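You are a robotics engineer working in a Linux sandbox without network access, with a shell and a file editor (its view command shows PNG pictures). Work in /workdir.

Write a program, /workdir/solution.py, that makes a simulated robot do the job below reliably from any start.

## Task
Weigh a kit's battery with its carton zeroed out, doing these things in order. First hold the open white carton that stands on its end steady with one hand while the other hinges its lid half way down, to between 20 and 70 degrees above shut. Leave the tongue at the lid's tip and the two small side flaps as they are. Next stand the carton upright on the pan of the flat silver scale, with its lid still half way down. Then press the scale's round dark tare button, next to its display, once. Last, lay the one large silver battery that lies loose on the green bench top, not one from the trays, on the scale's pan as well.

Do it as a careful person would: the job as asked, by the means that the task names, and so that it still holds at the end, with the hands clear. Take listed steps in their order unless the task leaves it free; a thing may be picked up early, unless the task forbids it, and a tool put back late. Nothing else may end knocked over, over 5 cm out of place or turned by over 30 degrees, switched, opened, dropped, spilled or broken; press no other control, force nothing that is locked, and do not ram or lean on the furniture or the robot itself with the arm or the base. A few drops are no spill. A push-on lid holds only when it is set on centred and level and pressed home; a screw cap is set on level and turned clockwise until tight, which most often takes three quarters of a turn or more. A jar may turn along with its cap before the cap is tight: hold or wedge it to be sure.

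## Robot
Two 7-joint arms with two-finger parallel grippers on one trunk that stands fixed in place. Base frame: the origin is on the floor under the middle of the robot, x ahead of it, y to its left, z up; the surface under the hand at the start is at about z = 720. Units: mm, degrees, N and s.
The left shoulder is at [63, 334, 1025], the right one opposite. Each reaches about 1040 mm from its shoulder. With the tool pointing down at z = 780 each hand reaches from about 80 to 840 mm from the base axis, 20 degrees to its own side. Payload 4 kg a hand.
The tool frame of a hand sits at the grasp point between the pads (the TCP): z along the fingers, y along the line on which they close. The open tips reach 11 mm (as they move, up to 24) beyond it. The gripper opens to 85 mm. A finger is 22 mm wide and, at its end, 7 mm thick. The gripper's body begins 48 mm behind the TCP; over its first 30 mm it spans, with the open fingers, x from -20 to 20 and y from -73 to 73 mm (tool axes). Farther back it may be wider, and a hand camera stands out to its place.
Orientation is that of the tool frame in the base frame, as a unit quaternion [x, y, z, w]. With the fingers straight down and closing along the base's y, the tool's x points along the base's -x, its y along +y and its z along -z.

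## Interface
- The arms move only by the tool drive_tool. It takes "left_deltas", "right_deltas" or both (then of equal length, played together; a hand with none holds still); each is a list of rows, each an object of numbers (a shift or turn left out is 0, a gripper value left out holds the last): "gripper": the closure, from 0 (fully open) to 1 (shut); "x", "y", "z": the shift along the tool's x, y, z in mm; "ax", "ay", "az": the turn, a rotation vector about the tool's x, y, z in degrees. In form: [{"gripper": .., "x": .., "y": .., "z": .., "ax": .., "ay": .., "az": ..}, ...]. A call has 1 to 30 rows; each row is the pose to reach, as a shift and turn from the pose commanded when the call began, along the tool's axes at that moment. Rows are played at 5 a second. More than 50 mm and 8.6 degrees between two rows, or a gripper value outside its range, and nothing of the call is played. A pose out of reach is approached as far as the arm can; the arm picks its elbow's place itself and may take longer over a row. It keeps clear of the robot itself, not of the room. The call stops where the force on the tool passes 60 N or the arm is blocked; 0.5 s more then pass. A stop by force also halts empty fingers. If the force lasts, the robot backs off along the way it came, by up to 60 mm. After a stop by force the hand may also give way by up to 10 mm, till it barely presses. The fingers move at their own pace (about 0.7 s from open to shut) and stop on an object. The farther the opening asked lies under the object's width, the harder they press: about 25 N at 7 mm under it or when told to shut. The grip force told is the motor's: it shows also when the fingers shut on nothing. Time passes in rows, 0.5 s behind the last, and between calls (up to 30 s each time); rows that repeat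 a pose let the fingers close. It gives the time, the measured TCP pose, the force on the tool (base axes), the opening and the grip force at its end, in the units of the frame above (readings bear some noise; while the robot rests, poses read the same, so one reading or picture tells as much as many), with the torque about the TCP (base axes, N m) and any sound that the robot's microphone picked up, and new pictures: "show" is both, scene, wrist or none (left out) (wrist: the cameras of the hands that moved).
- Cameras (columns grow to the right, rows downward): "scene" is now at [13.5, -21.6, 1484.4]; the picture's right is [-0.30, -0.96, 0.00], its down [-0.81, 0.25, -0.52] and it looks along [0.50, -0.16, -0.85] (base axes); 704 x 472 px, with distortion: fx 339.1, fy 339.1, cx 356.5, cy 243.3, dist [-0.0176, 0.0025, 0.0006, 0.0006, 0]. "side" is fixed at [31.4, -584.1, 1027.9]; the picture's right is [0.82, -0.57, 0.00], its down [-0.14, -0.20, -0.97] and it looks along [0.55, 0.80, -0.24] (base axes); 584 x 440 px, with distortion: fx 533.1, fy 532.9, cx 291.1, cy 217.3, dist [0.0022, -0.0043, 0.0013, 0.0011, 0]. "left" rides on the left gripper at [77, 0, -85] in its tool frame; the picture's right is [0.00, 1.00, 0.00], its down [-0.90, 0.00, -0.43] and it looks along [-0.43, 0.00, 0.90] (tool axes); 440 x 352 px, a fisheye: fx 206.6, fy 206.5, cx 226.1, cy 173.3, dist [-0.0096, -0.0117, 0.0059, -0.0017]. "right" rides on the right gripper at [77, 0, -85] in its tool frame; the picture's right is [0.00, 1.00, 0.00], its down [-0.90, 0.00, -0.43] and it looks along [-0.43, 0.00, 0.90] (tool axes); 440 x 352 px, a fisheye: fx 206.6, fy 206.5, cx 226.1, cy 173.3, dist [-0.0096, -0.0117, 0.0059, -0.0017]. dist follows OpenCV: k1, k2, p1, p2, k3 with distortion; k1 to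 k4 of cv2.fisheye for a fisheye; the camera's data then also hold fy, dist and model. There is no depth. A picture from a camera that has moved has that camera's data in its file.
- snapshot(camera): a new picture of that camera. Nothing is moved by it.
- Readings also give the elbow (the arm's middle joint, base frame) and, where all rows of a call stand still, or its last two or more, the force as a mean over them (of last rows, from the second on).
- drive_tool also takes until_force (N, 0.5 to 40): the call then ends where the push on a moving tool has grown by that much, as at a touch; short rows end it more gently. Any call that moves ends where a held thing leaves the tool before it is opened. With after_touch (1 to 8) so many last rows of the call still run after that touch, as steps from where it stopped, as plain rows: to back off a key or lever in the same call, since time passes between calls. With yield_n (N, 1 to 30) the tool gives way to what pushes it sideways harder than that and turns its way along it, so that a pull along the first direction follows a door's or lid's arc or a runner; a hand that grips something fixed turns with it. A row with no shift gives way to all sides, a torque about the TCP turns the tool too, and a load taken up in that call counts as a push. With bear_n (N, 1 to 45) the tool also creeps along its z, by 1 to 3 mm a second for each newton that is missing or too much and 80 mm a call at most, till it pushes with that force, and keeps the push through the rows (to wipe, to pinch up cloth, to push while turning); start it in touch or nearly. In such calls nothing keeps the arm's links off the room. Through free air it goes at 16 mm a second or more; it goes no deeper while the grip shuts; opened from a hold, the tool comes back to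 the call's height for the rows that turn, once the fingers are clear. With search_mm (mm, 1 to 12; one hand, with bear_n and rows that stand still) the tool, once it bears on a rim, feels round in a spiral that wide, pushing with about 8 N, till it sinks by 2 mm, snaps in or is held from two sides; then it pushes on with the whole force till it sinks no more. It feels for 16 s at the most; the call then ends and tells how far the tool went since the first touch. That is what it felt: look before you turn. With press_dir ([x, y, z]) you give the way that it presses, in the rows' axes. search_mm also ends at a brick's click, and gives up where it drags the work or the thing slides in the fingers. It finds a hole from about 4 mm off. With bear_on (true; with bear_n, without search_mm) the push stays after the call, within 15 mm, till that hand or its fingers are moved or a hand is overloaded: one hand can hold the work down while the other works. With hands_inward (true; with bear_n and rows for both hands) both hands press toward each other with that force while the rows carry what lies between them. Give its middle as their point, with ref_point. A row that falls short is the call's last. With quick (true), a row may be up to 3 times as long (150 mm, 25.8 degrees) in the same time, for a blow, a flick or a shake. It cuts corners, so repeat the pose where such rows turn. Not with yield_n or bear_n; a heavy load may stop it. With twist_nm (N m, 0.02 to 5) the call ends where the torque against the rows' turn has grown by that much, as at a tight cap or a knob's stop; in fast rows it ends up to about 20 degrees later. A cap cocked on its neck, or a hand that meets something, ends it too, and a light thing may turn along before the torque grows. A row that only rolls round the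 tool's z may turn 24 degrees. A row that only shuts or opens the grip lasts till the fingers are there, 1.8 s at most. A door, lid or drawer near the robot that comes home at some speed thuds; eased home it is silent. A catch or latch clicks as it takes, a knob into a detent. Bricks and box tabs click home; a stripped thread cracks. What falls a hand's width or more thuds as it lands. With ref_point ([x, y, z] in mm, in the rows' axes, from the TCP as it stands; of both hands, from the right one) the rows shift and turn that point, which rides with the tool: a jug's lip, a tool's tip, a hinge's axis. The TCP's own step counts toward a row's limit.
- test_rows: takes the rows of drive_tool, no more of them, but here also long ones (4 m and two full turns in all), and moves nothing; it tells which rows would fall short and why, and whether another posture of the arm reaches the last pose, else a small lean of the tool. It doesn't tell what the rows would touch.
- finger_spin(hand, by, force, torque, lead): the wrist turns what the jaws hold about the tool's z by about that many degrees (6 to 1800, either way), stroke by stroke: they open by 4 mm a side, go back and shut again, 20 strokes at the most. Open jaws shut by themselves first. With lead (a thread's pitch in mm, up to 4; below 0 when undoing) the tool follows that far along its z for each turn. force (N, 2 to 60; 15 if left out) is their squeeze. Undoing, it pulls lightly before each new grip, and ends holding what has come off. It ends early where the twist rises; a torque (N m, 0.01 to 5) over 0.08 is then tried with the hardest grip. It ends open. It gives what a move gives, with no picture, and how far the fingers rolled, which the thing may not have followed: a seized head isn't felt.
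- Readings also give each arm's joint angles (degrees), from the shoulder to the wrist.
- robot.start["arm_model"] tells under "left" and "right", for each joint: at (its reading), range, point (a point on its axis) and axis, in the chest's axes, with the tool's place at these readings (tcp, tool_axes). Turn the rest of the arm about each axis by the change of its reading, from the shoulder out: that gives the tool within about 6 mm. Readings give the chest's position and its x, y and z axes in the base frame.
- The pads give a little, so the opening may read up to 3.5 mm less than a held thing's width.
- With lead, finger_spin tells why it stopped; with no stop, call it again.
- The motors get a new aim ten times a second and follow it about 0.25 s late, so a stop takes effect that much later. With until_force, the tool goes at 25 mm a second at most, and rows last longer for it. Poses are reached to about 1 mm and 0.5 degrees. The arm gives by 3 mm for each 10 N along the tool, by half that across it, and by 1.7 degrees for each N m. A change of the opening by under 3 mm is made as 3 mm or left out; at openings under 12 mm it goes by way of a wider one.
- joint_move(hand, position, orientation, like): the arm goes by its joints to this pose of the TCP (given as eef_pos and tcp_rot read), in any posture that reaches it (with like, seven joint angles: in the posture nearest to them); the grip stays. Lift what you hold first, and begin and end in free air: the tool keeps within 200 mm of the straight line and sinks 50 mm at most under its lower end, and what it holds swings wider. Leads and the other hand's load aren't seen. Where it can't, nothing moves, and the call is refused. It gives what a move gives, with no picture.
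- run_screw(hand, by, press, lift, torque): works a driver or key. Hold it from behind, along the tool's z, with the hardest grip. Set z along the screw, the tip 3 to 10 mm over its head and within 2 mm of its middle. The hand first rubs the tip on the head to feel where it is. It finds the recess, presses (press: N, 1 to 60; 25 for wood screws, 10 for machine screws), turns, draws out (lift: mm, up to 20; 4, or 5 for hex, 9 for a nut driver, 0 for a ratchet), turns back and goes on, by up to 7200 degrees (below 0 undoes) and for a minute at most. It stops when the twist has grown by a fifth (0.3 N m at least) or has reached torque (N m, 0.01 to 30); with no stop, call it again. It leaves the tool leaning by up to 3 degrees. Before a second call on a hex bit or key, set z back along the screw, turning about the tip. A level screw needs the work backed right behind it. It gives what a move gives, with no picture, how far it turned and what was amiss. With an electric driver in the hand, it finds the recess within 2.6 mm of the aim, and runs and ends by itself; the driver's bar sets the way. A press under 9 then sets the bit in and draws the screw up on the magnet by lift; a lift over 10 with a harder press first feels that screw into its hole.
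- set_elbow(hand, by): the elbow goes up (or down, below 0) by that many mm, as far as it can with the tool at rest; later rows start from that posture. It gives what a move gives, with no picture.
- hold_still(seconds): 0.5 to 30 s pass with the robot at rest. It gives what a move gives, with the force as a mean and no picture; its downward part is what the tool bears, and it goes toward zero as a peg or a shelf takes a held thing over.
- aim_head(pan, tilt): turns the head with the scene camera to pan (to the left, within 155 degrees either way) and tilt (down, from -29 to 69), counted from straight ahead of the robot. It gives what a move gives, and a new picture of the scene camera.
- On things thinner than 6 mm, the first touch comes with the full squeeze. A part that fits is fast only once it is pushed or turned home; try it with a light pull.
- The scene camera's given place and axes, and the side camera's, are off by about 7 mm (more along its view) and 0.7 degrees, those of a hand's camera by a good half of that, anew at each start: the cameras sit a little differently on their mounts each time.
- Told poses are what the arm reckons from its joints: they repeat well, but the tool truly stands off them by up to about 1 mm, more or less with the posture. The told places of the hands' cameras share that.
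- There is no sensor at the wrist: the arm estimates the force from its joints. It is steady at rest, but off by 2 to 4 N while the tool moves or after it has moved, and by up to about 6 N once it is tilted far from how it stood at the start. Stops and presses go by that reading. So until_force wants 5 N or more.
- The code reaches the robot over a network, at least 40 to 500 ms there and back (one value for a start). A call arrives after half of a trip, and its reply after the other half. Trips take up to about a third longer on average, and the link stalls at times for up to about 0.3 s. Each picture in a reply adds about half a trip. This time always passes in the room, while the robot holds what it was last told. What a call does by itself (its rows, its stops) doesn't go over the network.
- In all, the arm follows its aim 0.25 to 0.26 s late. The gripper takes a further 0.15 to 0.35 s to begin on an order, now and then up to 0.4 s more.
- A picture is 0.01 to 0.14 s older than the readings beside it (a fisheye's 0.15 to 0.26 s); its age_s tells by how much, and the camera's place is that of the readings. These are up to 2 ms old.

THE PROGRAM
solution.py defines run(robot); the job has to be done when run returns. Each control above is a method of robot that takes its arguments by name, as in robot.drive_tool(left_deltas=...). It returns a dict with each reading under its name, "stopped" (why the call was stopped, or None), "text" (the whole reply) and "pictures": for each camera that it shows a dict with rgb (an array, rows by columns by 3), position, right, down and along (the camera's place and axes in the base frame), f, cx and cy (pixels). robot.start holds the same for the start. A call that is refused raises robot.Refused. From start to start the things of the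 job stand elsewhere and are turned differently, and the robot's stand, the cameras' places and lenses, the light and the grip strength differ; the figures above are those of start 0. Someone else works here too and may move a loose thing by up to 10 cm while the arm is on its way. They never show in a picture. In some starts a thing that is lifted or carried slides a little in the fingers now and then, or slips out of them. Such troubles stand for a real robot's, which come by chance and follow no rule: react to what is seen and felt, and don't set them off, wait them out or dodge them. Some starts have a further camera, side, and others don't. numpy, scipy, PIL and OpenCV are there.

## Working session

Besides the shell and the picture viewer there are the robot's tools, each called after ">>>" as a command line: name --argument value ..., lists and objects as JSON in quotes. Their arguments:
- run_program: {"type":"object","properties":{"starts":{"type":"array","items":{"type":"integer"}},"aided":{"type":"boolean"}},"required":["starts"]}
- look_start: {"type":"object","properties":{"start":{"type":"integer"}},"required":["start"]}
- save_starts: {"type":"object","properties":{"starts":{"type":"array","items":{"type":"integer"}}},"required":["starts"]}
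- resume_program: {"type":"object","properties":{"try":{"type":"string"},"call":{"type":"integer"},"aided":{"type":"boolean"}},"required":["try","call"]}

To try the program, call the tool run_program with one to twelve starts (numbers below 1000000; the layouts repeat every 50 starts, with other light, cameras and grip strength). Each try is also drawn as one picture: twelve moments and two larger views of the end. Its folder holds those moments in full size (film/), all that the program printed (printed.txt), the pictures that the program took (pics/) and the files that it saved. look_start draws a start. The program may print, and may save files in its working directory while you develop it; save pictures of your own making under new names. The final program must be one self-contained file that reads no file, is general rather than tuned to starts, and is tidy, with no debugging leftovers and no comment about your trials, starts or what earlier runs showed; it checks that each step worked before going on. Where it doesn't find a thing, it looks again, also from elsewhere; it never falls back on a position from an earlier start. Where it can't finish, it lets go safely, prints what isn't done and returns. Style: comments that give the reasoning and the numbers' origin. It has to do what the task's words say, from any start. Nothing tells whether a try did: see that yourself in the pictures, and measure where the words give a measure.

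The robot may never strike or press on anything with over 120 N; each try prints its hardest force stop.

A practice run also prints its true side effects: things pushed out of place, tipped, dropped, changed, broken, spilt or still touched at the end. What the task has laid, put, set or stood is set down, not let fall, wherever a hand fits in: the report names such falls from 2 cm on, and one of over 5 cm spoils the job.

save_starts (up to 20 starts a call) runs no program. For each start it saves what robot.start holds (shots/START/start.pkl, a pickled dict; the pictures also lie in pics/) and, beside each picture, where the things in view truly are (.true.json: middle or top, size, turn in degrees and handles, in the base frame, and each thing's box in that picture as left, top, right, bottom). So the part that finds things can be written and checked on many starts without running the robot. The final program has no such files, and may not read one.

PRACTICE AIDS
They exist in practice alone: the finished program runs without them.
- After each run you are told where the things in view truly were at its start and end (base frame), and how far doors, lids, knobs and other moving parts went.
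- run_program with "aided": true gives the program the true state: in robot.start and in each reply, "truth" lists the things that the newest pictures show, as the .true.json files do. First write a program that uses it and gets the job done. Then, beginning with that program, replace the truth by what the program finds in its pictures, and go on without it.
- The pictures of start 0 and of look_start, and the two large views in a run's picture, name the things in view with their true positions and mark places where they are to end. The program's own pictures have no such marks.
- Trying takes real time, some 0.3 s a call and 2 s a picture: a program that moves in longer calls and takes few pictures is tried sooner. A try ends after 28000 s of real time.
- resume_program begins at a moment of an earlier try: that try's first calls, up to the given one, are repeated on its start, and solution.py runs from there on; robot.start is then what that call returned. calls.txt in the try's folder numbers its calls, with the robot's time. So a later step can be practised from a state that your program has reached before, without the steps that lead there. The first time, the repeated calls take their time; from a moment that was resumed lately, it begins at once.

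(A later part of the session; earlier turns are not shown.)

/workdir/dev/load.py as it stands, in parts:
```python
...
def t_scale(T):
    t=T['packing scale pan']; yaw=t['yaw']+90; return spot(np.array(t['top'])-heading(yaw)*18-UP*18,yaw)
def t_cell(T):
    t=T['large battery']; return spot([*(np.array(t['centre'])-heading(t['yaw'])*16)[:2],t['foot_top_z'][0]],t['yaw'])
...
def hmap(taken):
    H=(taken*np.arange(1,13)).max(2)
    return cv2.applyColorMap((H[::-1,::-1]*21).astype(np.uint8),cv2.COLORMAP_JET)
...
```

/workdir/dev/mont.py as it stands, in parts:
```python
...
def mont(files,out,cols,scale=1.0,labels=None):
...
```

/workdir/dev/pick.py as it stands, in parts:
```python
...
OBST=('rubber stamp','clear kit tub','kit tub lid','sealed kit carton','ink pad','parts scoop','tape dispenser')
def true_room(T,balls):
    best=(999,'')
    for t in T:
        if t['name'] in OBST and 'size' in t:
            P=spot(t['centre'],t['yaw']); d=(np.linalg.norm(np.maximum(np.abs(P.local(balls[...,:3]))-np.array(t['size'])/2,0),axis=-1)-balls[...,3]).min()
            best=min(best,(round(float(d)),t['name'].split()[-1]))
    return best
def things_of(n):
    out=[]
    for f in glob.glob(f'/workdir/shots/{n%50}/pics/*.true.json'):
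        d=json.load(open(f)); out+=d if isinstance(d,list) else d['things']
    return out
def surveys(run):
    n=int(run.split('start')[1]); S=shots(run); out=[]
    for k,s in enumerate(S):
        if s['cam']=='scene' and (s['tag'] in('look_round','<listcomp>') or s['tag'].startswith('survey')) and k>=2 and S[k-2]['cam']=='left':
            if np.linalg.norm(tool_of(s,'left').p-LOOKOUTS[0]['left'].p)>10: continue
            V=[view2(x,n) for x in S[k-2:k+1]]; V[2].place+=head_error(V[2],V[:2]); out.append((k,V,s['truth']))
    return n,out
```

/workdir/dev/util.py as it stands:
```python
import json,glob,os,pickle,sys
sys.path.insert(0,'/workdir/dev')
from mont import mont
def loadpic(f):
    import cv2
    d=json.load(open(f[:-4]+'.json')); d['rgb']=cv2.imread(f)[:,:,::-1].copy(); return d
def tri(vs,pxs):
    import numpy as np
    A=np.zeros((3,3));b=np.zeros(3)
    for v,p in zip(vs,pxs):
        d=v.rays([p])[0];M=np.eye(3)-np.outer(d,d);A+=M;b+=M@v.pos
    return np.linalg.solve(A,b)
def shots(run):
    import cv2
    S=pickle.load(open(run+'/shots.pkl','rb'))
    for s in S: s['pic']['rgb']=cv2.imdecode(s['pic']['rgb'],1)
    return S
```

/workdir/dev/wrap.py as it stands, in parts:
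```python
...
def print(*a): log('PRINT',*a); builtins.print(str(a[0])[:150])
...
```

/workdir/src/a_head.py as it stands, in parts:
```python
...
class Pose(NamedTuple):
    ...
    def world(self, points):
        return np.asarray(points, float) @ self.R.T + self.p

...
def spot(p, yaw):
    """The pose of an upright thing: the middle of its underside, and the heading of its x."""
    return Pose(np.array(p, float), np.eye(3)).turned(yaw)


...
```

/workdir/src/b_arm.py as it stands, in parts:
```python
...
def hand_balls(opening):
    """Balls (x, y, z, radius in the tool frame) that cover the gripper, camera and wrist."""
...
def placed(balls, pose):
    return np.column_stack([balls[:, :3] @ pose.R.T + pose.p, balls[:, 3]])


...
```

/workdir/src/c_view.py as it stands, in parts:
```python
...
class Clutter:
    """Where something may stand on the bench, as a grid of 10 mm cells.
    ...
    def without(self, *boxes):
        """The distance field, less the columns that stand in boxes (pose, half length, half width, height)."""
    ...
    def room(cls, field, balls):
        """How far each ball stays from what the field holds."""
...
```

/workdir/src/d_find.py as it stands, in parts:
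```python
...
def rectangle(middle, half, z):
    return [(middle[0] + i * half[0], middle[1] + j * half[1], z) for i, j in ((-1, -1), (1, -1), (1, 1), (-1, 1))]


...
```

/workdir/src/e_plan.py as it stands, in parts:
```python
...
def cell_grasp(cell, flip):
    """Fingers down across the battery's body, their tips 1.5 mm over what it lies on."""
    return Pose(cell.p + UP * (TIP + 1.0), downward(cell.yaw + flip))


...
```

```bash
cd /workdir; cat src/f_job.py
```

```text
# --------------------------------------------------------------------------- the job

class Load:
    """A thing in the fingers, which the hand's camera keeps an eye on."""

    def __init__(self, body, hand, shape, foot, thing, release):
        self.body, self.hand, self.shape, self.foot = body, hand, shape, foot
        self.origin, self.width, self.release = thing, body.opening(hand), release
        # Later pictures are compared with how it looks now, which takes out the camera's error.
        seen = match(shape, thing, [body.look(hand)])
        self.score = seen.score
        self.first_seen = self.last_seen = seen.pose.within(body.pose(hand))
        self.truly = thing.within(seen.pose)

    def pose(self):
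        return self.body.pose(self.hand).holding(self.last_seen).holding(self.truly)

    def tool_for(self, goal):
        return carrying(self.body.pose(self.hand), self.pose(), goal)

    def is_gone(self):
        """Empty fingers close by the squeeze that was asked for."""
        return self.body.opening(self.hand) < self.width - SQUEEZE / 2

    def has_slid(self, scale):
        """Look at it; between the pads it can only sink and rock."""
        tool, view = self.body.pose(self.hand), self.body.look(self.hand)
        first, last = tool.holding(self.first_seen), tool.holding(self.last_seen)

        def near(pose, spread):
            return fit(self.shape, pose, [view], spread, shifts=UP[None], axis=tool.R[:, 1], pivot=tool.p)

        # It cannot sink through what is under it. Little having happened is the likelier
        # case, so a pose farther off has to fit clearly better.
        floor = resting(scale, first).p[2] - 6
        seen = near(last, 1.5)
        others = [near(first.at_height(z), 4.0) for z in np.arange(first.p[2], floor, -9.0)]
        best = max((found for found in others if found.pose.p[2] > floor), key=lambda found: found.score, default=seen)
        seen = best if best.score > seen.score + 0.12 else seen
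        self.score = seen.score
        # 5 mm is half of the carton's room over the pan, and twice what the fit wavers by.
        if np.linalg.norm(seen.pose.world(self.foot) - last.world(self.foot), axis=1).max() < 5:
            return False
        self.last_seen = seen.pose.within(tool)
        return True

    def resting_place(self, scale):
        """Where it is; but from the scale's rim or button, back toward where it was taken."""
        now = self.pose()
        for place in in_steps([spot(now.p, now.yaw), spot(self.origin.p, now.yaw)], 5.0, 5.0):
            foot = place.world(self.foot)
            if inside_pan(scale, foot) > 0 or off_scale(scale, foot).min() > 12:
                break
        return resting(scale, place)


def display_picture(view, scale):
    """The display as seen from straight above, without its mean brightness."""
    x, y = np.meshgrid(np.arange(-10, 10.1, 0.5), np.arange(-27, 27.1, 0.5))
    grey = view.sample(view.grey, scale.world(np.stack([x, y, 0 * x], axis=-1) + (*DISPLAY_AT, SCALE_H)))
    return grey - np.median(grey)


def has_moved(pose, before):
    """Whether two poses differ by more than twice the error of one that was found from afar."""
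    return np.linalg.norm(pose.p - before.p) > 15 or abs(wrap(pose.yaw - before.yaw)) > 20


class Job:
    """The steps. Each looks afresh at what it needs, so after a trouble it can be run again."""

    def __init__(self, robot):
        self.body = Body(robot)
        self.scale = self.carton = self.cell = self.clutter = None
        self.lid = LID_OPEN
        self.hold = self.load = None
        self.troubles = 0        # in the step at hand
        self.tared = self.cramped = False

    # ---- looking

    def get_ready(self):
        for hand in HANDS:
            self.body.grip(hand, FULL_OPENING)
            self.body.mount[hand] += mount_error(self.body.look(hand), self.body.pose(hand))
        self.body.call("aim_head", pan=0, tilt=60)

    def look_round(self, with_cell=False):
        """Find the things with all three cameras, from one pair of lookouts after another."""
        for turn in range(len(LOOKOUTS)):
            # After repeated trouble the first pair may be what misleads, so begin with another.
            for hand, pose in LOOKOUTS[(turn + self.troubles // 2) % len(LOOKOUTS)].items():
                self.body.send(hand, pose)
            views = [self.body.look(camera) for camera in CAMERAS]
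            error = head_error(views[2], views[:2])
            views[2].place += error
            scale = find_scale(views, self.scale)
            carton = scale and find_carton(views, scale, self.carton, self.lid)
            cell = carton and (find_cell(views, scale, self.cell) if with_cell else self.cell)
            if carton and (cell or not with_cell):
                self.scale, self.carton, self.cell, self.clutter = scale, carton, cell, Clutter(views)
                self.body.mount["scene"] += error
                return
        raise Trouble(("the battery" if carton else "the standing carton" if scale else "the scale")
                      + " is not to be seen")

    def field(self, thing):
        """Distances to all that stands about, but for the thing in hand and the scale."""
        return self.clutter.without((thing, 75, 55), (self.scale, SCALE_L / 2 + 20, SCALE_W / 2 + 20))

    def still_there(self, name, shape, pose, view):
        """The thing's exact pose from close by; someone may have moved it meanwhile."""
        found = fit(shape, pose, [view], 4.0).pose
        least = NEAR_MATCH if pose.p[2] < PAN_Z else PAN_MATCH
        if has_moved(found, pose) or match(shape, found, [view]).score < least:
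            raise Trouble(f"{name} is not where it was")
        return found

    def see_carton(self, hand):
        self.carton = self.still_there("the carton", carton_shape(self.lid), self.carton, self.body.look(hand))

    def see_cell(self, hand):
        self.cell = self.still_there("the battery", CELL, self.cell, self.body.look(hand))

    def scale_has_moved(self):
        """With the carton and an arm over it less of it shows, so a new place has to fit far better."""
        views = [self.body.look(camera, carton_balls(self.carton)) for camera in CAMERAS]
        found = find_scale(views, self.scale)
        moved = (found is not None and has_moved(found, self.scale)
                 and match(SCALE, found, views).score > match(SCALE, self.scale, views).score + 0.15)
        self.scale = found if moved else self.scale
        return moved

    # ---- moving

    def begin(self, hand, route, opening):
        """Park the other hand and swing to a route's start; False if the robot finds no way."""
        self.body.send(other(hand), PARK[other(hand)])
        self.body.grip(hand, opening)
        try:
            self.body.enter(hand, route)
        except Refusal:
            return False
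        return True

    def set_down(self, goal):
        """Lower the load on to this pose until it is felt to stand, and open the fingers."""
        hand, low = self.load.hand, self.load.tool_for(goal)
        self.body.drive(hand, [low.shifted(UP * max(8.0, self.load.pose().p[2] - goal.p[2]))], 8.0, 3.0, until_force=10)
        # Short rows keep the push near 10 N, though the stop comes 0.25 s late. They go on
        # for more than the scale's height, so that nothing is let go of in the air. The force
        # reading may jump as the arm sets off, so a touch that comes early is tried once more.
        for _ in range(2):
            self.body.drive(hand, [low.shifted(-UP * 22)], 1.5, 2.0, until_force=5)
            if self.body.pose(hand).p[2] < low.p[2] + 4:
                break
        self.body.grip(hand, self.load.release)
        self.load = None

    def unload(self):
        """Be rid of the load, and note where it is to be looked for."""
        load = self.load
        place = resting(self.scale, load.pose()) if load.is_gone() else load.resting_place(self.scale)
        if load.shape is CELL:
            self.cell = place
        else:
            self.carton = place
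        if load.is_gone():
            self.load = None
        else:
            self.set_down(place)

    def let_go(self):
        """Set down what is held, and take both hands up and out to their sides."""
        def height(hand):
            return self.body.pose(hand).p[2]

        # The higher hand goes first: it may be in the lower one's way.
        for hand in sorted(HANDS, key=height, reverse=True):
            if self.load and self.load.hand == hand:
                self.unload()
            if height(hand) < SWING_Z - 15:
                self.body.move(hand, way_out(self.body.arms[hand], self.body.pose(hand)), 20.0)
            self.body.send(hand, PARK[hand])
        self.hold = None

    # ---- the carton

    def take_carton(self):
        self.look_round()
        plans = plan_holds(self.body, self.carton, self.lid, self.field(self.carton))
        # After repeated trouble, try the next hold in line.
        skip = min(self.troubles // 2, len(plans) - 1)
        hold = next((hold for _, hold, route in plans[skip:] if self.begin(hold.hand, route, hold.opening)), None)
        if hold is None:
            raise Trouble("no hand has a way to the carton")
        # Look before each stretch; at 42 mm the fingertips are about to pass the carton's edge.
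        for short, step in ((75.0, 35.0), (42.0, 12.0), (0.0, 12.0)):
            self.see_carton(hold.hand)
            self.body.move(hold.hand, [hold.poses(self.carton)[-1].backed(short)], step)
        self.close_on_carton(hold)

    def close_on_carton(self, hold):
        self.see_carton(hold.hand)
        width = self.body.grip(hold.hand, hold.width - SQUEEZE)
        # The pads have centred and squared it, and it still stands.
        tool = self.body.pose(hold.hand)
        closing = unit(tool.R[:, 1] * (1, 1, 0))
        azimuth = math.degrees(math.atan2(tool.R[1, 2], tool.R[0, 2]))
        self.carton = spot(self.carton.p - closing * closing.dot(self.carton.p - tool.p), azimuth - hold.side)
        self.hold = hold
        self.note_carton_held()
        # The pads give, so the opening may read up to 3.5 mm under the width.
        if not -3.5 < width - hold.width < 2.5 or self.load.score < NEAR_MATCH:
            self.body.grip(hold.hand, hold.opening)
            self.hold = self.load = None
            raise Trouble(f"the fingers did not close on the carton (opening {width:.0f} mm)")

    def note_carton_held(self):
        self.load = Load(self.body, self.hold.hand, carton_shape(self.lid), CARTON_FOOT, self.carton, self.hold.opening)

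    def fold_lid(self):
        self.take_carton()
        holder, pusher = self.hold.hand, other(self.hold.hand)
        far = heading(self.carton.yaw + self.hold.side)
        self.lid, aim = lid_angle([self.body.look(holder)], self.carton), LID_GOAL - LID_SPRING
        for _ in range(3):
            if self.lid <= LID_DONE:
                break
            route, lean, slant = plan_push(self.body, pusher, self.carton, far, self.body.balls(holder), self.lid)
            if route.cost > 200:
                raise Trouble("the free hand has no way to the lid")
            way_in, arc, way_back = push_poses(self.carton, far, self.lid, aim, lean, slant)
            self.body.grip(pusher, 0.0)
            self.body.enter(pusher, route)
            self.body.move(pusher, way_in[1:2], 25.0)
            # The lid gives under less than the arm can feel: 12 N mean that something else was met.
            met = (self.body.drive(pusher, way_in[2:], 12.0, until_force=12)
                   or self.body.drive(pusher, arc, 3.0, 3.0, until_force=12))
            self.body.move(pusher, [self.body.pose(pusher).backed(60.0), way_in[0]] if met else way_back, 25.0)
            self.lid = lid_angle([self.body.look(holder)], self.carton)
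            # A lid that stayed higher than aimed at is given that much more, within reason.
            aim = max(aim - 0.8 * (self.lid - LID_GOAL), 24.0)
        self.body.send(pusher, PARK[pusher])
        self.check_lid()
        self.note_carton_held()

    def carry_carton(self, stops):
        """Carry it along, leg by leg; False as soon as it has slid in the fingers."""
        for leg in legs(stops, self.scale):
            self.body.move(self.hold.hand, [self.load.tool_for(step) for step in leg], 14.0, 4.5)
            slid = self.load.has_slid(self.scale)
            self.carton = self.load.pose()
            if self.load.is_gone() or self.load.score < FAR_MATCH:
                raise Trouble("the carton is no longer seen in the fingers")
            if slid:
                return False
        return True

    def regrip_carton(self):
        """Stand the carton down, and take it at the right height again."""
        self.unload()
        self.see_carton(self.hold.hand)
        self.body.move(self.hold.hand, [self.hold.poses(self.carton)[-1]], 10.0, 4.0)
        self.close_on_carton(self.hold)

    def stand_carton(self):
        if self.load is None:
            self.fold_lid()
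        hand, field = self.hold.hand, self.field(self.carton)
        for _ in range(10):
            stops = plan_stand(self.body, self.hold, self.carton, self.scale, field)
            if self.carry_carton(stops) and not self.scale_has_moved():
                break
            # After a small slide it goes on as it now hangs; after a long one the fingers are too near the lid.
            if self.body.pose(hand).p[2] - self.carton.p[2] > HOLD_HEIGHT + 15:
                self.regrip_carton()
        else:
            raise Trouble("the carton keeps sliding in the fingers")
        self.carton = stops[-1].at_height(PAN_Z)
        self.set_down(self.carton)
        self.hold = None
        back, up = way_out(self.body.arms[hand], self.body.pose(hand))
        self.body.move(hand, [back], 15.0)
        self.see_carton(hand)
        self.lid = lid_angle([self.body.look(hand)], self.carton)
        self.body.move(hand, [up])
        self.look_round()
        self.check_carton()

    def check_carton(self):
        # Poses found from afar are good to some 8 mm, and it was stood 15 mm inside.
        if inside_pan(self.scale, self.carton.world(CARTON_FOOT)) < -3:
            raise Trouble("the carton does not stand on the pan")
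        self.check_lid()

    def check_lid(self):
        # The task's 20 to 70, less the measure's error at the end toward which the lid creeps.
        if not 20 <= self.lid <= 66:
            raise Trouble(f"the lid stands at {self.lid:.0f} degrees")

    # ---- the button

    def tare(self):
        if self.tared:
            return
        if self.troubles:
            self.look_round()
            self.check_carton()
        plans = plan_press(self.body, self.scale, self.carton)
        hand, side = next(((hand, side) for _, hand, side, route in plans if self.begin(hand, route, 0.0)), (None, 0))
        if hand is None:
            raise Trouble("no hand has a way to the tare button")
        self.scale = self.still_there("the scale", SCALE, self.scale, self.body.look(hand))
        hover = press_pose(self.scale, side).shifted(UP * 45)
        self.body.move(hand, [hover])
        before = self.body.look(hand)
        self.scale = self.still_there("the scale", SCALE, self.scale, before)
        if button_shows([before], self.scale) < 0.25:
            raise Trouble("the tare button is not under the fingers")
        press = press_pose(self.scale, side)
        self.body.move(hand, [press.shifted(UP * 8)], 15.0)
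        # Its 2 mm of travel and the arm's give at 7 N take less than these 10 mm. The way
        # back is part of the same call, so that the key is not held down.
        rows = self.body.rows(hand, [press.shifted(-UP * depth) for depth in range(-6, 11, 2)]) + [{"z": -6}, {"z": -14}]
        reply = self.body.call("drive_tool", **{hand + "_deltas": rows}, until_force=7, after_touch=2)
        self.tared = "click" in str(reply.get("heard"))
        self.body.move(hand, [hover], 15.0)
        # A second press is made only if there was no click and the figures are as they were.
        change = np.abs(display_picture(self.body.look(hand), self.scale) - display_picture(before, self.scale))
        self.tared = self.tared or np.mean(change > 0.3) > 0.02
        self.body.move(hand, [over(self.body.arms[hand], hover)])
        if not self.tared:
            raise Trouble("the button did not click and the display did not change")

    # ---- the battery

    def drag_cell(self):
        """Draw the battery toward the open bench with a fingertip, to make room for the fingers."""
        plans = plan_drag(self.body, self.cell, self.scale, self.field(self.cell))
        hand, route = next(((hand, route) for _, hand, route in plans if self.begin(hand, route, 0.0)), (None, None))
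        if hand is None:
            raise Trouble("no hand has a way to the battery")
        self.cramped = False
        _, above, touch, end = route.poses
        self.body.move(hand, [above])
        self.body.drive(hand, [touch.shifted(-UP * 5)], 2.5, until_force=5)
        # 6 N let the rubber tip take it along, and are above the force reading's error.
        self.body.drive(hand, [self.body.pose(hand).shifted(end.p - touch.p)], 4.0, bear_n=6)
        self.let_go()

    def move_cell(self):
        plans = plan_cell(self.body, self.cell, self.scale, self.carton, self.field(self.cell))
        plan = next((plan for plan in plans if self.begin(plan[1], plan[4], CELL_OPENING)), None)
        if plan is None:
            raise Trouble("no hand has a way to the battery")
        _, hand, flip, stops, _ = plan
        self.take_cell(hand, flip)
        for stop in stops:
            stopped = self.body.drive(hand, [self.load.tool_for(stop)], 18.0, 5.0)
            if self.load.is_gone():
                raise Trouble("the battery slipped out of the fingers")
            if stopped:
                raise Trouble(f"the {hand} hand was stopped: {stopped}")
            # The fingers have only its 9 mm to hold by, so after a slide it is taken anew.
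            if self.load.has_slid(self.scale) and stop is not stops[-1]:
                raise Trouble("the battery has slid in the fingers")
        self.cell = resting(self.scale, stops[-1])
        self.set_down(self.cell)
        back, up = way_out(self.body.arms[hand], self.body.pose(hand))
        self.body.move(hand, [back], 15.0)
        self.see_cell(hand)
        self.body.move(hand, [up])

    def take_cell(self, hand, flip):
        # From straight above, the camera also sees behind the battery's neighbours.
        self.clutter.carve([self.body.look(hand)])
        self.see_cell(hand)
        room = Clutter.room(self.field(self.cell), placed(hand_balls(CELL_OPENING), cell_grasp(self.cell, flip))).min()
        if room < -8:
            self.cramped = True
            raise Trouble("there is no room for the hand beside the battery")
        # Look before each stretch; at 14 mm the fingertips are just over the battery's top.
        for short, step in ((60.0, 35.0), (14.0, 15.0)):
            self.body.move(hand, [cell_grasp(self.cell, flip).backed(short)], step)
            self.see_cell(hand)
        # Should it have fallen near the button, the fingers stay over that.
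        near_button = np.linalg.norm(self.scale.local(self.cell.p) - (*BUTTON_AT, SCALE_H)) < 45
        grasp = cell_grasp(self.cell, flip).backed(BUTTON_RISE * near_button)
        self.body.move(hand, [cell_grasp(self.cell, flip).backed(14.0)], 10.0)
        self.body.drive(hand, [grasp], 4.0, until_force=8)
        self.see_cell(hand)
        if self.body.pose(hand).p[2] > grasp.p[2] + 3:
            self.cramped = True
            raise Trouble("a finger met something beside the battery")
        width = self.body.grip(hand, CELL_W - SQUEEZE)
        if not -3.5 < width - CELL_W < 2.5:
            self.body.grip(hand, CELL_OPENING)
            raise Trouble(f"the fingers did not close on the battery (opening {width:.0f} mm)")
        # The pads have centred and squared it; along its length it lies where it was seen.
        along = grasp.R[:, 0]
        held = spot(grasp.p + along * along.dot(self.cell.p - grasp.p), math.degrees(math.atan2(along[1], along[0])) - flip)
        self.load = Load(self.body, hand, CELL, CELL_BODY, held.at_height(self.cell.p[2]), CELL_W + 14.0)

    def cell_is_on_pan(self):
        return inside_pan(self.scale, self.cell.world(CELL_BODY)) > 0

    def lay_cell(self):
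        self.look_round(with_cell=True)
        for _ in range(4):
            if self.cell_is_on_pan():
                return self.check_carton()
            # The open fingers stand 35 mm out to each side of the battery's middle.
            reach = self.cell.world(np.vstack([footprint(26.0, 76.0), CELL_FOOT]))
            if self.cramped or off_scale(self.scale, reach).min() < 0 < off_scale(self.scale, self.cell.p):
                self.drag_cell()
            else:
                self.move_cell()
            # On the pan it has just been seen from close by, which tells more than a look from afar.
            self.look_round(with_cell=not self.cell_is_on_pan())
        raise Trouble("the battery does not lie on the pan")

    def attempt(self, step, tries):
        """Run a step till it has worked; after a trouble let go and begin it anew."""
        for self.troubles in range(tries):
            try:
                step()
                return True
            except Trouble as trouble:
                print(f"Trouble: {trouble}.")
            try:
                self.let_go()
            except Trouble as trouble:
                print(f"Trouble in letting go: {trouble}.")
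        return False


def run(robot):
    job = Job(robot)
    steps = [("get the hands and cameras ready", job.get_ready, 2),
             ("hinge the carton's lid half way down", job.fold_lid, 6),
             ("stand the carton on the pan", job.stand_carton, 5),
             ("press the tare button", job.tare, 4),
             ("lay the battery on the pan", job.lay_cell, 10)]
    for number, (_, step, tries) in enumerate(steps):
        if not job.attempt(step, tries):
            print("Not done: " + "; ".join(name for name, _, _ in steps[number:]) + ".")
            return
    print(f"Done: the carton stands on the pan with its lid at about {job.lid:.0f} degrees, "
          "the scale is tared and the battery lies on the pan.")
```

```bash
cd /workdir; cat dev/wrap.py; cat dev/pick.py; cat dev/t.py; cat dev/ed.py; cat dev/load.py; ls runs
```

```text
# ---- dev instrumentation
import pickle, traceback, builtins
LOG=[]; SHOTS=[]; TRUTH={}; NOW=[0]
def log(*a): LOG.append('%5.0f '%NOW[0]+' '.join(map(str,a)))
def print(*a): log('PRINT',*a); builtins.print(str(a[0])[:150])
def _f(p): return '(%.0f %.0f %.0f y%.0f t%.0f)'%(*p.p,p.yaw,p.tilt) if p is not None else 'None'
def _t(w='CBSL'):
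    o=[]
    for k,n in (('bar-marked carton','C'),('large battery','B'),('packing scale','S')):
        if k in TRUTH and n in w:
            t=TRUTH[k]; c=np.array(t['centre'],float)
            if n=='B': c=c-heading(t['yaw'])*16
            o.append('%s(%.0f %.0f %.0f y%.0f t%.0f)'%(n,c[0],c[1],t['foot_top_z'][0],t['yaw']+90*(n=='S'),t['tilt']))
    if 'bar-marked carton lid' in TRUTH and 'L' in w: o.append('lid %.0f'%TRUTH['bar-marked carton lid']['now'])
    return ' '.join(o)
_call=Body.call
def call(self,control,**kw):
    import sys
    try: r=_call(self,control,**kw)
    except Refusal as e: log('REFUSED',e); raise
    NOW[0]=r.get('time_s',NOW[0])
    for t in r.get('truth') or []: TRUTH[t['name']]=t
    if r.get('stopped') or r.get('heard'): log('   stop',str(r.get('stopped'))[:75],r.get('heard'),*[(h,np.round(r[h+'_eef_pos'][2],1),np.round(r[h+'_ft_force'][2])) for h in HANDS if h+'_deltas' in kw])
    if control=='snapshot':
        q=dict(r['pictures'][kw['camera']]); q['rgb']=cv2.imencode('.png',np.asarray(q['rgb']))[1]
        fr=sys._getframe(2)
        SHOTS.append(dict(tag=fr.f_code.co_name,cam=kw['camera'],pic=q,truth=dict(TRUTH),mount={h:m.copy() for h,m in self.mount.items()},t=NOW[0],state={k:v for k,v in self.state.items() if k not in('pictures','truth','text','arm_model')}))
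    return r
Body.call=call
def _wrap(name,show):
    f=globals()[name]
    def g(*a,**k):
        r=f(*a,**k); log(name,show(r,*a)); return r
    globals()[name]=g
_wrap('mount_error',lambda r,*a:r.round(1))
for _n,_w in(('find_scale','S'),('find_carton','C'),('find_cell','B')): _wrap(_n,lambda r,*a,w=_w:f'#{len(SHOTS)-1} '+_f(r)+' '+_t(w))
_hs=Load.has_slid
def hs(self,scale):
    ex=self.pose(); r=_hs(self,scale); log('slid' if r else 'held',f'#{len(SHOTS)-1}',_f(self.pose()),'%.2f'%self.score,('exp '+_f(ex)) if r else '',_t('B' if self.shape is CELL else 'CS')); return r
Load.has_slid=hs
_li=Load.__init__
def li(self,*a):
    _li(self,*a); log('load',f'#{len(SHOTS)-1}',_f(self.pose()),'%.2f'%self.score,'off',self.truly.p.round(1),'%.1f'%self.truly.yaw,_t('B' if self.shape is CELL else 'C'))
Load.__init__=li
_rm=Clutter.room
def rm(field,balls):
    import sys
    r=_rm(field,balls)
    if sys._getframe(1).f_code.co_name=='take_cell': log('room',round(float(r.min())))
    return r
Clutter.room=staticmethod(rm)
_wrap('display_picture',lambda r,*a:DISP.append(r) or (round(float(np.mean(np.abs(DISP[-1]-DISP[-2])>0.3)),3) if len(DISP)%2==0 else ''))
DISP=[]
_wrap('plan_drag',lambda r,*a:[(round(p[0]),p[1],round(p[2].cost)) for p in r[:2]])
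_wrap('lid_angle',lambda r,*a:f'#{len(SHOTS)-1} {r} '+_t('L'))
_wrap('plan_holds',lambda r,*a:[(round(p[0]),*p[1],round(p[2].cost)) for p in r[:3]])
_wrap('plan_stand',lambda r,*a:' '.join(map(_f,r)))
_wrap('plan_press',lambda r,*a:[(round(p[0]),p[1],p[2]) for p in r[:2]])
_wrap('plan_cell',lambda r,*a:[(round(p[0]),p[1],p[2],round(p[4].cost)) for p in r]+list(map(_f,r[0][3] if r else [])))
_st=Job.still_there
def st(self,name,shape,pose,view):
    f=fit(shape,pose,[view],4.0); log('still',f'#{len(SHOTS)-1}',name[4:],_f(f.pose),'%.2f was'%match(shape,f.pose,[view]).score,_f(pose),_t(name[4].upper())); return _st(self,name,shape,pose,view)
Job.still_there=st
for _n in('regrip_carton','drag_cell','let_go','set_down'):
    def _mk(n,f):
        def g(self,*a):
            log('>',n,*map(_f,a)); r=f(self,*a); log('<',n); return r
        return g
    setattr(Job,_n,_mk(_n,getattr(Job,_n)))
_run=run
def run(robot):
    try: _run(robot)
    finally:
        log('END',_t()); pickle.dump(SHOTS,open('shots.pkl','wb')); open('log.txt','w').write('\n'.join(LOG)+'\n')
exec(open('/workdir/dev/load.py').read())
def view2(s,n):
    b=body_of(n); b.state=s['state']; p=dict(s['pic'])
    if s['cam'] in HANDS: p['position']=np.array(p['position'])+b.pose(s['cam']).R@s['mount'][s['cam']]
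    return View(p,np.vstack([b.balls(h) for h in HANDS]))
def tool_of(s,h=None):
    h=h or s['cam']; return Pose(np.array(s['state'][h+'_eef_pos'],float),Rotation.from_quat(s['state'][h+'_tcp_rot']).as_matrix())
if __name__=='__main__' and sys.argv[0].endswith('pick.py'):
    ims=[];lab=[]
    for a in sys.argv[3:]:
        r,ks=a.split(':'); run=sorted(glob.glob('runs/'+r))[-1]; S=shots(run)
        for k in ks.split(','):
            ims.append(S[int(k)]['pic']['rgb'][:,:,::-1]); lab.append(r[-3:]+' #'+k)
    mont(ims,'dev/m.png',int(sys.argv[1]),float(sys.argv[2]),labels=lab)
OBST=('rubber stamp','clear kit tub','kit tub lid','sealed kit carton','ink pad','parts scoop','tape dispenser')
def true_room(T,balls):
    best=(999,'')
    for t in T:
        if t['name'] in OBST and 'size' in t:
            P=spot(t['centre'],t['yaw']); d=(np.linalg.norm(np.maximum(np.abs(P.local(balls[...,:3]))-np.array(t['size'])/2,0),axis=-1)-balls[...,3]).min()
            best=min(best,(round(float(d)),t['name'].split()[-1]))
    return best
def things_of(n):
    out=[]
    for f in glob.glob(f'/workdir/shots/{n%50}/pics/*.true.json'):
        d=json.load(open(f)); out+=d if isinstance(d,list) else d['things']
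    return out
def surveys(run):
    n=int(run.split('start')[1]); S=shots(run); out=[]
    for k,s in enumerate(S):
        if s['cam']=='scene' and (s['tag'] in('look_round','<listcomp>') or s['tag'].startswith('survey')) and k>=2 and S[k-2]['cam']=='left':
            if np.linalg.norm(tool_of(s,'left').p-LOOKOUTS[0]['left'].p)>10: continue
            V=[view2(x,n) for x in S[k-2:k+1]]; V[2].place+=head_error(V[2],V[:2]); out.append((k,V,s['truth']))
    return n,out
exec(open('/workdir/dev/pick.py').read())
rng=np.random.default_rng(1); rows=[]
for run in sorted(glob.glob('runs/0[01][09]_start*')):
    if not os.path.exists(run+'/shots.pkl'): continue
    n,L=surveys(run); Th=things_of(n)
    for k,V,T in L[1:-1]:
        c=t_cell(T); sc=t_scale(T)
        if c.p[2]>725: continue
        C=Clutter(V); f=C.without((c,85,45,60),(sc,130,105,999))
        print(run[5:],k,c.p[:2].round(),[(round(Clutter.room(f,b).min()),true_room(Th,b)) for b in (placed(hand_balls(52),cell_grasp(c,fl)) for fl in (0,180))])
    for i in range(400):
        q=spot([rng.uniform(380,600),rng.uniform(-340,0),720],rng.uniform(0,360)); b=placed(hand_balls(52),cell_grasp(q,0))
        tr=true_room(Th,b)
        if -15<tr[0]<60 and np.linalg.norm(q.p-c.p)>150: rows.append((tr[1],tr[0],Clutter.room(f,b).min()-tr[0]))
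for name in set(r[0] for r in rows):
    e=np.array([r[2] for r in rows if r[0]==name]); print(name,len(e),np.percentile(e,[1,10,50,90,99,100]))
def sub(f,a,b):
    f='/workdir/'+f; s=open(f).read(); assert s.count(a)==1,(f,a,s.count(a)); open(f,'w').write(s.replace(a,b))
import time
for f in ('a_head','b_arm','c_view','d_find','e_plan'):
    import os
    if os.path.exists(f'/workdir/src/{f}.py'): exec(open(f'/workdir/src/{f}.py').read())
exec(open('/workdir/dev/util.py').read())
np.set_printoptions(precision=1,suppress=True,linewidth=200)
def t_carton(T):
    t=T['bar-marked carton']; return spot([*t['centre'][:2],t['foot_top_z'][0]],t['yaw'])
def t_scale(T):
    t=T['packing scale pan']; yaw=t['yaw']+90; return spot(np.array(t['top'])-heading(yaw)*18-UP*18,yaw)
def t_cell(T):
    t=T['large battery']; return spot([*(np.array(t['centre'])-heading(t['yaw'])*16)[:2],t['foot_top_z'][0]],t['yaw'])
def t_lid(T): return T['bar-marked carton lid']['now']
def err(a,b): return np.r_[a.p-b.p,wrap(a.yaw-b.yaw)]
_b={}
def body_of(n):
    if n not in _b:
        class R: start=pickle.load(open(f'/workdir/shots/{n%50}/start.pkl','rb'))
        _b[n]=Body(R)
    return _b[n]
def view_of(s,n):
    b=body_of(n); st=s['state']
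    if 'left_eef_pos' not in st: return View(s['pic'],np.zeros((0,4)))
    b.state=st; p=dict(s['pic'])
    if s['cam'] in HANDS:
        h=s['cam']
        if (n,h) not in _m:
            b.state=b.robot.start; _m[n,h]=mount_error(View(b.state['pictures'][h],np.zeros((0,4))),b.pose(h)); b.state=st
        p['position']=np.array(p['position'])+b.pose(h).R@_m[n,h]
    return View(p,np.vstack([b.balls(h) for h in HANDS]))
_m={}
def draw(v,shape,pose,k=2,crop=None,col=None,im=None):
    if im is None: im=cv2.resize(v.rgb.astype(np.uint8)[:,:,::-1],None,fx=k,fy=k,interpolation=cv2.INTER_CUBIC)
    pr=shape.probes(v,pose,0.4)
    px=(v.project(pose.world((pr.inner+pr.outer)/2))+.5)*k-.5
    for p,o in zip(px,pr.outline): cv2.circle(im,(int(round(p[0])),int(round(p[1]))),1,col or ((0,0,255) if o else (255,128,0)),-1)
    if crop:
        c=(px.min(0)+px.max(0))/2 if len(px) else np.array(im.shape[1::-1])/2
        im=cv2.getRectSubPix(im,(crop,crop),(float(round(c[0])),float(round(c[1]))))
    return im
def hmap(taken):
    H=(taken*np.arange(1,13)).max(2)
    return cv2.applyColorMap((H[::-1,::-1]*21).astype(np.uint8),cv2.COLORMAP_JET)
def survey_of(r,tag='survey'):
    n=int(r.split('start')[1]); S=[s for s in shots(r) if s['tag']==tag][:3]; V=[view_of(s,n) for s in S]
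    if not V: return n,None,None,None
    e=head_error(V[0],V[1:]); V[0].place=V[0].place+e
    return n,V,S[-1]['truth'],e
003_start0
004_start0
005_start0
006_start1
007_start13
007_start2
007_start3
007_start4
007_start6
007_start7
008_start10
008_start11
008_start12
008_start14
008_start15
008_start16
008_start17
008_start18
008_start2
008_start5
008_start8
008_start9
009_start0
009_start11
009_start2
009_start8
010_start1
010_start10
010_start12
010_start3
010_start4
010_start5
010_start6
010_start7
```

```bash
cd /workdir; cat > dev/t2.py <<'EOF'
exec(open('/workdir/dev/pick.py').read())
ims=[];lab=[]
for run in ['runs/009_start0','runs/009_start11','runs/010_start7','runs/010_start3','runs/010_start4','runs/010_start5']:
    n,L=surveys(run); Th=things_of(n)
    k,V,T=[x for x in L[1:] if t_cell(x[2]).p[2]<725][-1]
    c=t_cell(T); sc=t_scale(T)
    C=Clutter(V); f=C.without((c,85,45,60),(sc,130,105,999))
    print(run,k,c.p.round(),round(c.yaw),[(round(Clutter.room(f,b).min()),true_room(Th,b)) for b in (placed(hand_balls(52),cell_grasp(c,fl)) for fl in (0,180))])
    def px(p): return (int((111.5-(p[1]+520)/10)*5),int((81.5-(p[0]-100)/10)*5))
    im=cv2.resize(hmap(f<0),None,fx=5,fy=5,interpolation=cv2.INTER_NEAREST)
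    cv2.polylines(im,[np.array([px(p) for p in c.world(rectangle((0,0),(31,14.5),0))])],True,(255,255,255),1)
    cv2.polylines(im,[np.array([px(p) for p in sc.world(rectangle((0,0),(110,85),0))])],True,(255,255,255),1)
    seen=set()
    for t in Th:
        if t['name'] in OBST and 'size' in t and t['name'] not in seen:
            seen.add(t['name']); P=spot(t['centre'],t['yaw']); cv2.polylines(im,[np.array([px(p) for p in P.world(rectangle((0,0),np.array(t['size'][:2])/2,0))])],True,(255,0,255),1)
    ims.append(im); lab.append(run[5:])
mont(ims,'dev/m.png',3,1.0,labels=lab)
EOF
python dev/t2.py
```

```text
runs/009_start0 48 [248. -88. 720.] -113 [(-2, (205, 'pad')), (-2, (205, 'pad'))]
runs/009_start11 88 [ 344. -107.  720.] -35 [(-5, (163, 'lid')), (-13, (224, 'stamp'))]
runs/010_start7 43 [251.  38. 720.] 15 [(-9, (159, 'stamp')), (-16, (218, 'stamp'))]
runs/010_start3 47 [ 446. -262.  720.] -75 [(-18, (-20, 'tub')), (-18, (-20, 'tub'))]
runs/010_start4 39 [496. -99. 720.] -104 [(-20, (4, 'stamp')), (-20, (4, 'stamp'))]
runs/010_start5 44 [ 345. -133.  720.] 130 [(46, (167, 'stamp')), (58, (112, 'lid'))]
```

View /workdir/dev/m.png

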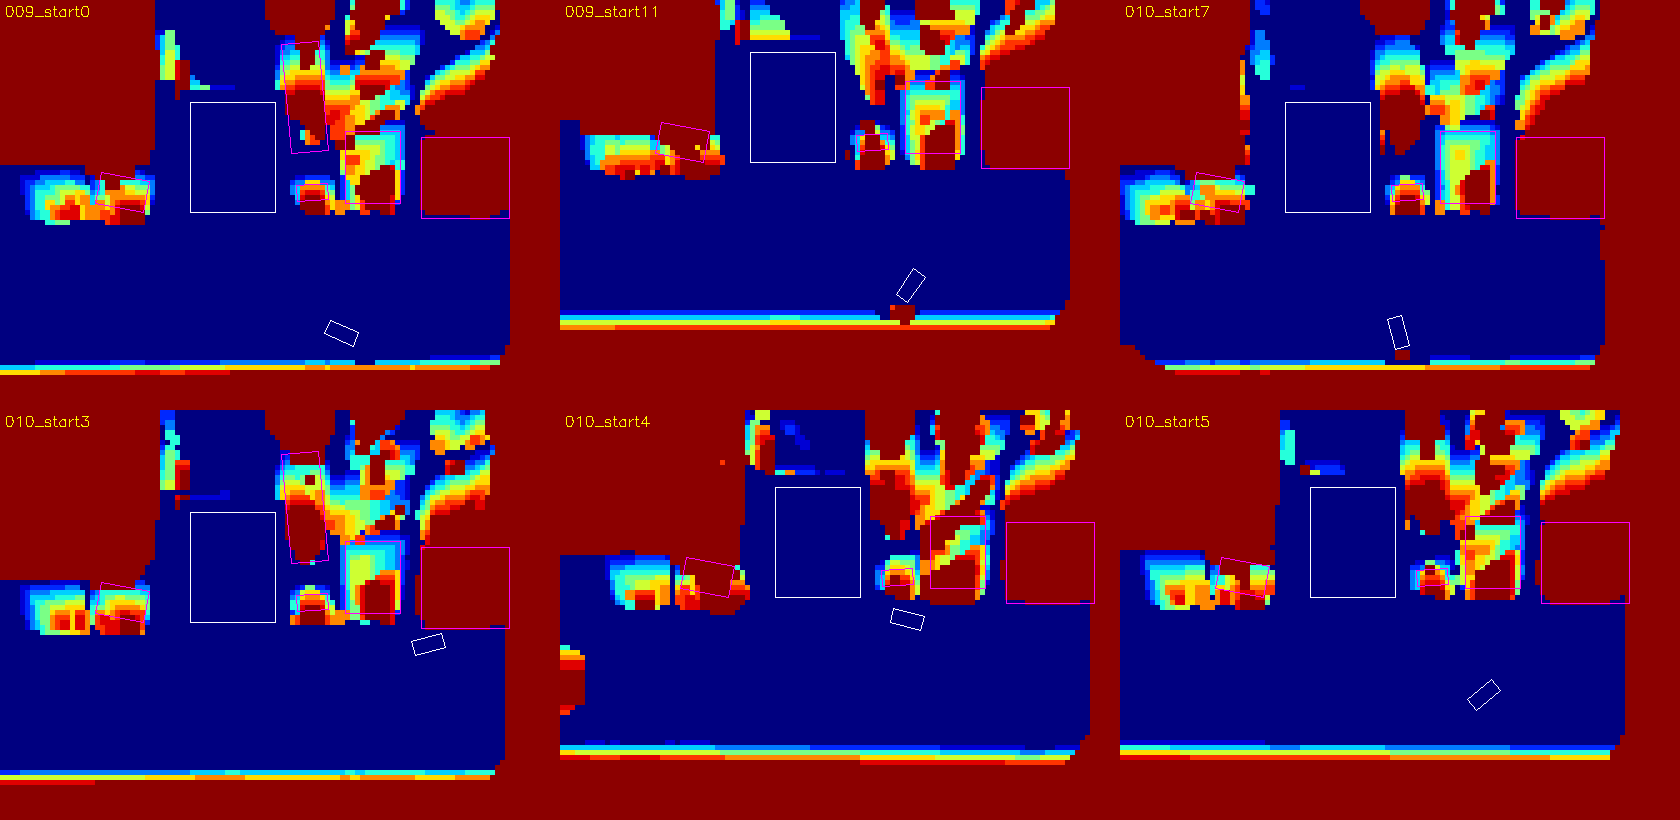

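```bash
cd /workdir; python - <<'EOF'
exec(open('dev/pick.py').read())
T=things_of(3); seen={}
for t in T: seen[t['name']]=t
for k,t in seen.items(): print(k, t.get('centre'), t.get('size'), t.get('yaw'))
EOF
cat runs/010_start3/log.txt | tail -42 | cut -c1-220
```

```text
bar-marked carton [438.0, 10.0, 769.0] [62.0, 22.0, 98.0] -159.0
bar-marked carton lid [444.0, -4.0, 827.0] None None
packing scale pan None [146.0, 140.0] -90.0
packing scale tare button [514.0, 75.0, 739.0] None None
large battery [429.0, -215.0, 724.0] [94.0, 29.0, 9.0] -75.0
bar-marked carton tongue [446.0, -11.0, 841.0] None None
bar-marked carton seam-side flap [469.0, 20.0, 824.0] None None
bar-marked carton plain-side flap [409.0, -3.0, 824.0] None None
kit tub lid [560.0, -335.0, 826.0] [176.0, 162.0, 18.0] 90.0
rubber stamp [530.0, -30.0, 759.0] [62.0, 32.0, 78.0] 95.0
ink pad [580.0, -150.0, 728.0] [110.0, 144.0, 16.0] 90.0
clear kit tub [560.0, -335.0, 770.0] [176.0, 162.0, 100.0] 90.0
packing scale [600.0, 130.0, 729.0] [170.0, 220.0, 18.0] -90.0
sealed kit carton [530.0, 350.0, 731.0] [62.0, 98.0, 22.0] 170.0
parts scoop [720.0, -15.0, 741.0] [219.0, 75.0, 41.0] -175.0
lot card [750.0, -150.0, 720.0] [127.0, 76.0, 0.0] 99.0
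  264 < let_go
  284 find_scale #54 (600 132 720 y0 t0) S(600 130 720 y0 t0)
  284 find_carton #54 (646 161 738 y-128 t0) C(646 159 738 y-128 t0)
  284 find_cell #54 (448 -260 720 y-75 t0) B(446 -262 720 y-75 t0)
  284 plan_cell [(152, 'right', 180.0, 18), (158, 'left', 180.0, 23), (163, 'right', 0.0, 17), (167, 'left', 0.0, 21), '(448 -260 753 y-75 t0)', '(420 -220 753 y-67 t0)', '(420 186 753 y0 t0)', '(583 83 753 y0 t0)']
  304 still #56 battery (445 -260 720 y-74 t0) 0.76 was (448 -260 720 y-75 t0) B(446 -262 720 y-75 t0)
  304 room 18
  307 still #57 battery (445 -262 720 y-75 t0) 0.82 was (445 -260 720 y-74 t0) B(446 -262 720 y-75 t0)
  309 still #58 battery (445 -262 720 y-75 t0) 0.86 was (445 -262 720 y-75 t0) B(446 -262 720 y-75 t0)
  313 still #59 battery (444 -262 720 y-75 t0) 0.86 was (445 -262 720 y-75 t0) B(446 -262 720 y-75 t0)
  315 load #60 (445 -262 720 y-75 t0) 0.81 off [ 0.6  1.  -1.7] -0.2 B(445 -262 720 y-75 t0)
  317 held #61 (448 -260 752 y-75 t0) 0.84  B(449 -260 752 y-75 t0)
  319 held #62 (420 -219 753 y-66 t0) 0.83  B(420 -219 753 y-67 t0)
  325 slid #63 (417 186 756 y0 t7) 0.57 exp (420 186 752 y0 t0) B(420 186 752 y0 t0)
  325 PRINT Trouble: the battery has slid in the fingers.
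  325 > let_go
  325 > set_down (417 186 720 y0 t0)
  333    stop stopped in row 26 (right hand): the force on the tool changed by as much as None ('right', np.float64(744.5), np.float64(2.0))
  334 < set_down
  351 < let_go
  363 find_scale #66 (600 132 720 y1 t0) S(600 130 720 y0 t0)
  363 find_carton #66 (646 160 738 y-129 t0) C(646 159 738 y-128 t0)
  363 find_cell #66 (420 186 720 y0 t0) B(421 186 720 y0 t0)
  363 plan_cell [(124, 'left', 180.0, 8), (130, 'right', 180.0, 14), (146, 'left', 0.0, 12), (147, 'right', 0.0, 13), '(420 186 753 y0 t0)', '(420 180 753 y0 t0)', '(420 185 753 y1 t0)', '(584 83 753 y1 t0)']
  382 still #68 battery (419 184 720 y0 t0) 0.72 was (420 186 720 y0 t0) B(421 186 720 y0 t0)
  382 room 79
  385 still #69 battery (422 186 720 y2 t0) 0.77 was (419 184 720 y0 t0) B(421 186 720 y0 t0)
  388 still #70 battery (422 186 720 y1 t0) 0.78 was (422 186 720 y2 t0) B(421 186 720 y0 t0)
  391 still #71 battery (422 186 720 y1 t0) 0.81 was (422 186 720 y1 t0) B(421 186 720 y0 t0)
  393 load #72 (422 186 720 y1 t0) 0.81 off [-0.2 -0.1  0.1] 0.2 B(421 186 720 y0 t0)
  395 held #73 (420 187 753 y-0 t0) 0.80  B(419 186 752 y0 t0)
  396 held #74 (420 180 753 y1 t0) 0.81  B(419 180 753 y0 t0)
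  398 held #75 (420 186 754 y0 t0) 0.77  B(419 185 754 y0 t0)
  402 held #76 (584 83 752 y1 t0) 0.60  B(583 83 752 y0 t0)
  402 > set_down (584 83 738 y1 t0)
  407    stop stopped in row 12 (left hand): the force on the tool changed by as much as  None ('left', np.float64(763.6), np.float64(1.0))
  408 < set_down
  410 still #77 battery (584 83 738 y1 t0) 0.51 was (584 83 738 y1 t0) B(583 83 738 y0 t0)
  424 find_scale #80 (600 132 720 y1 t0) S(600 130 720 y0 t0)
  424 find_carton #80 (646 161 738 y-128 t0) C(646 159 738 y-128 t0)
  424 PRINT Done: the carton stands on the pan with its lid at about 48 degrees, the scale is tared and the battery lies on the pan.
  424 END C(646 159 738 y-128 t0) B(583 83 738 y0 t0) S(600 130 720 y0 t0) lid 49
```

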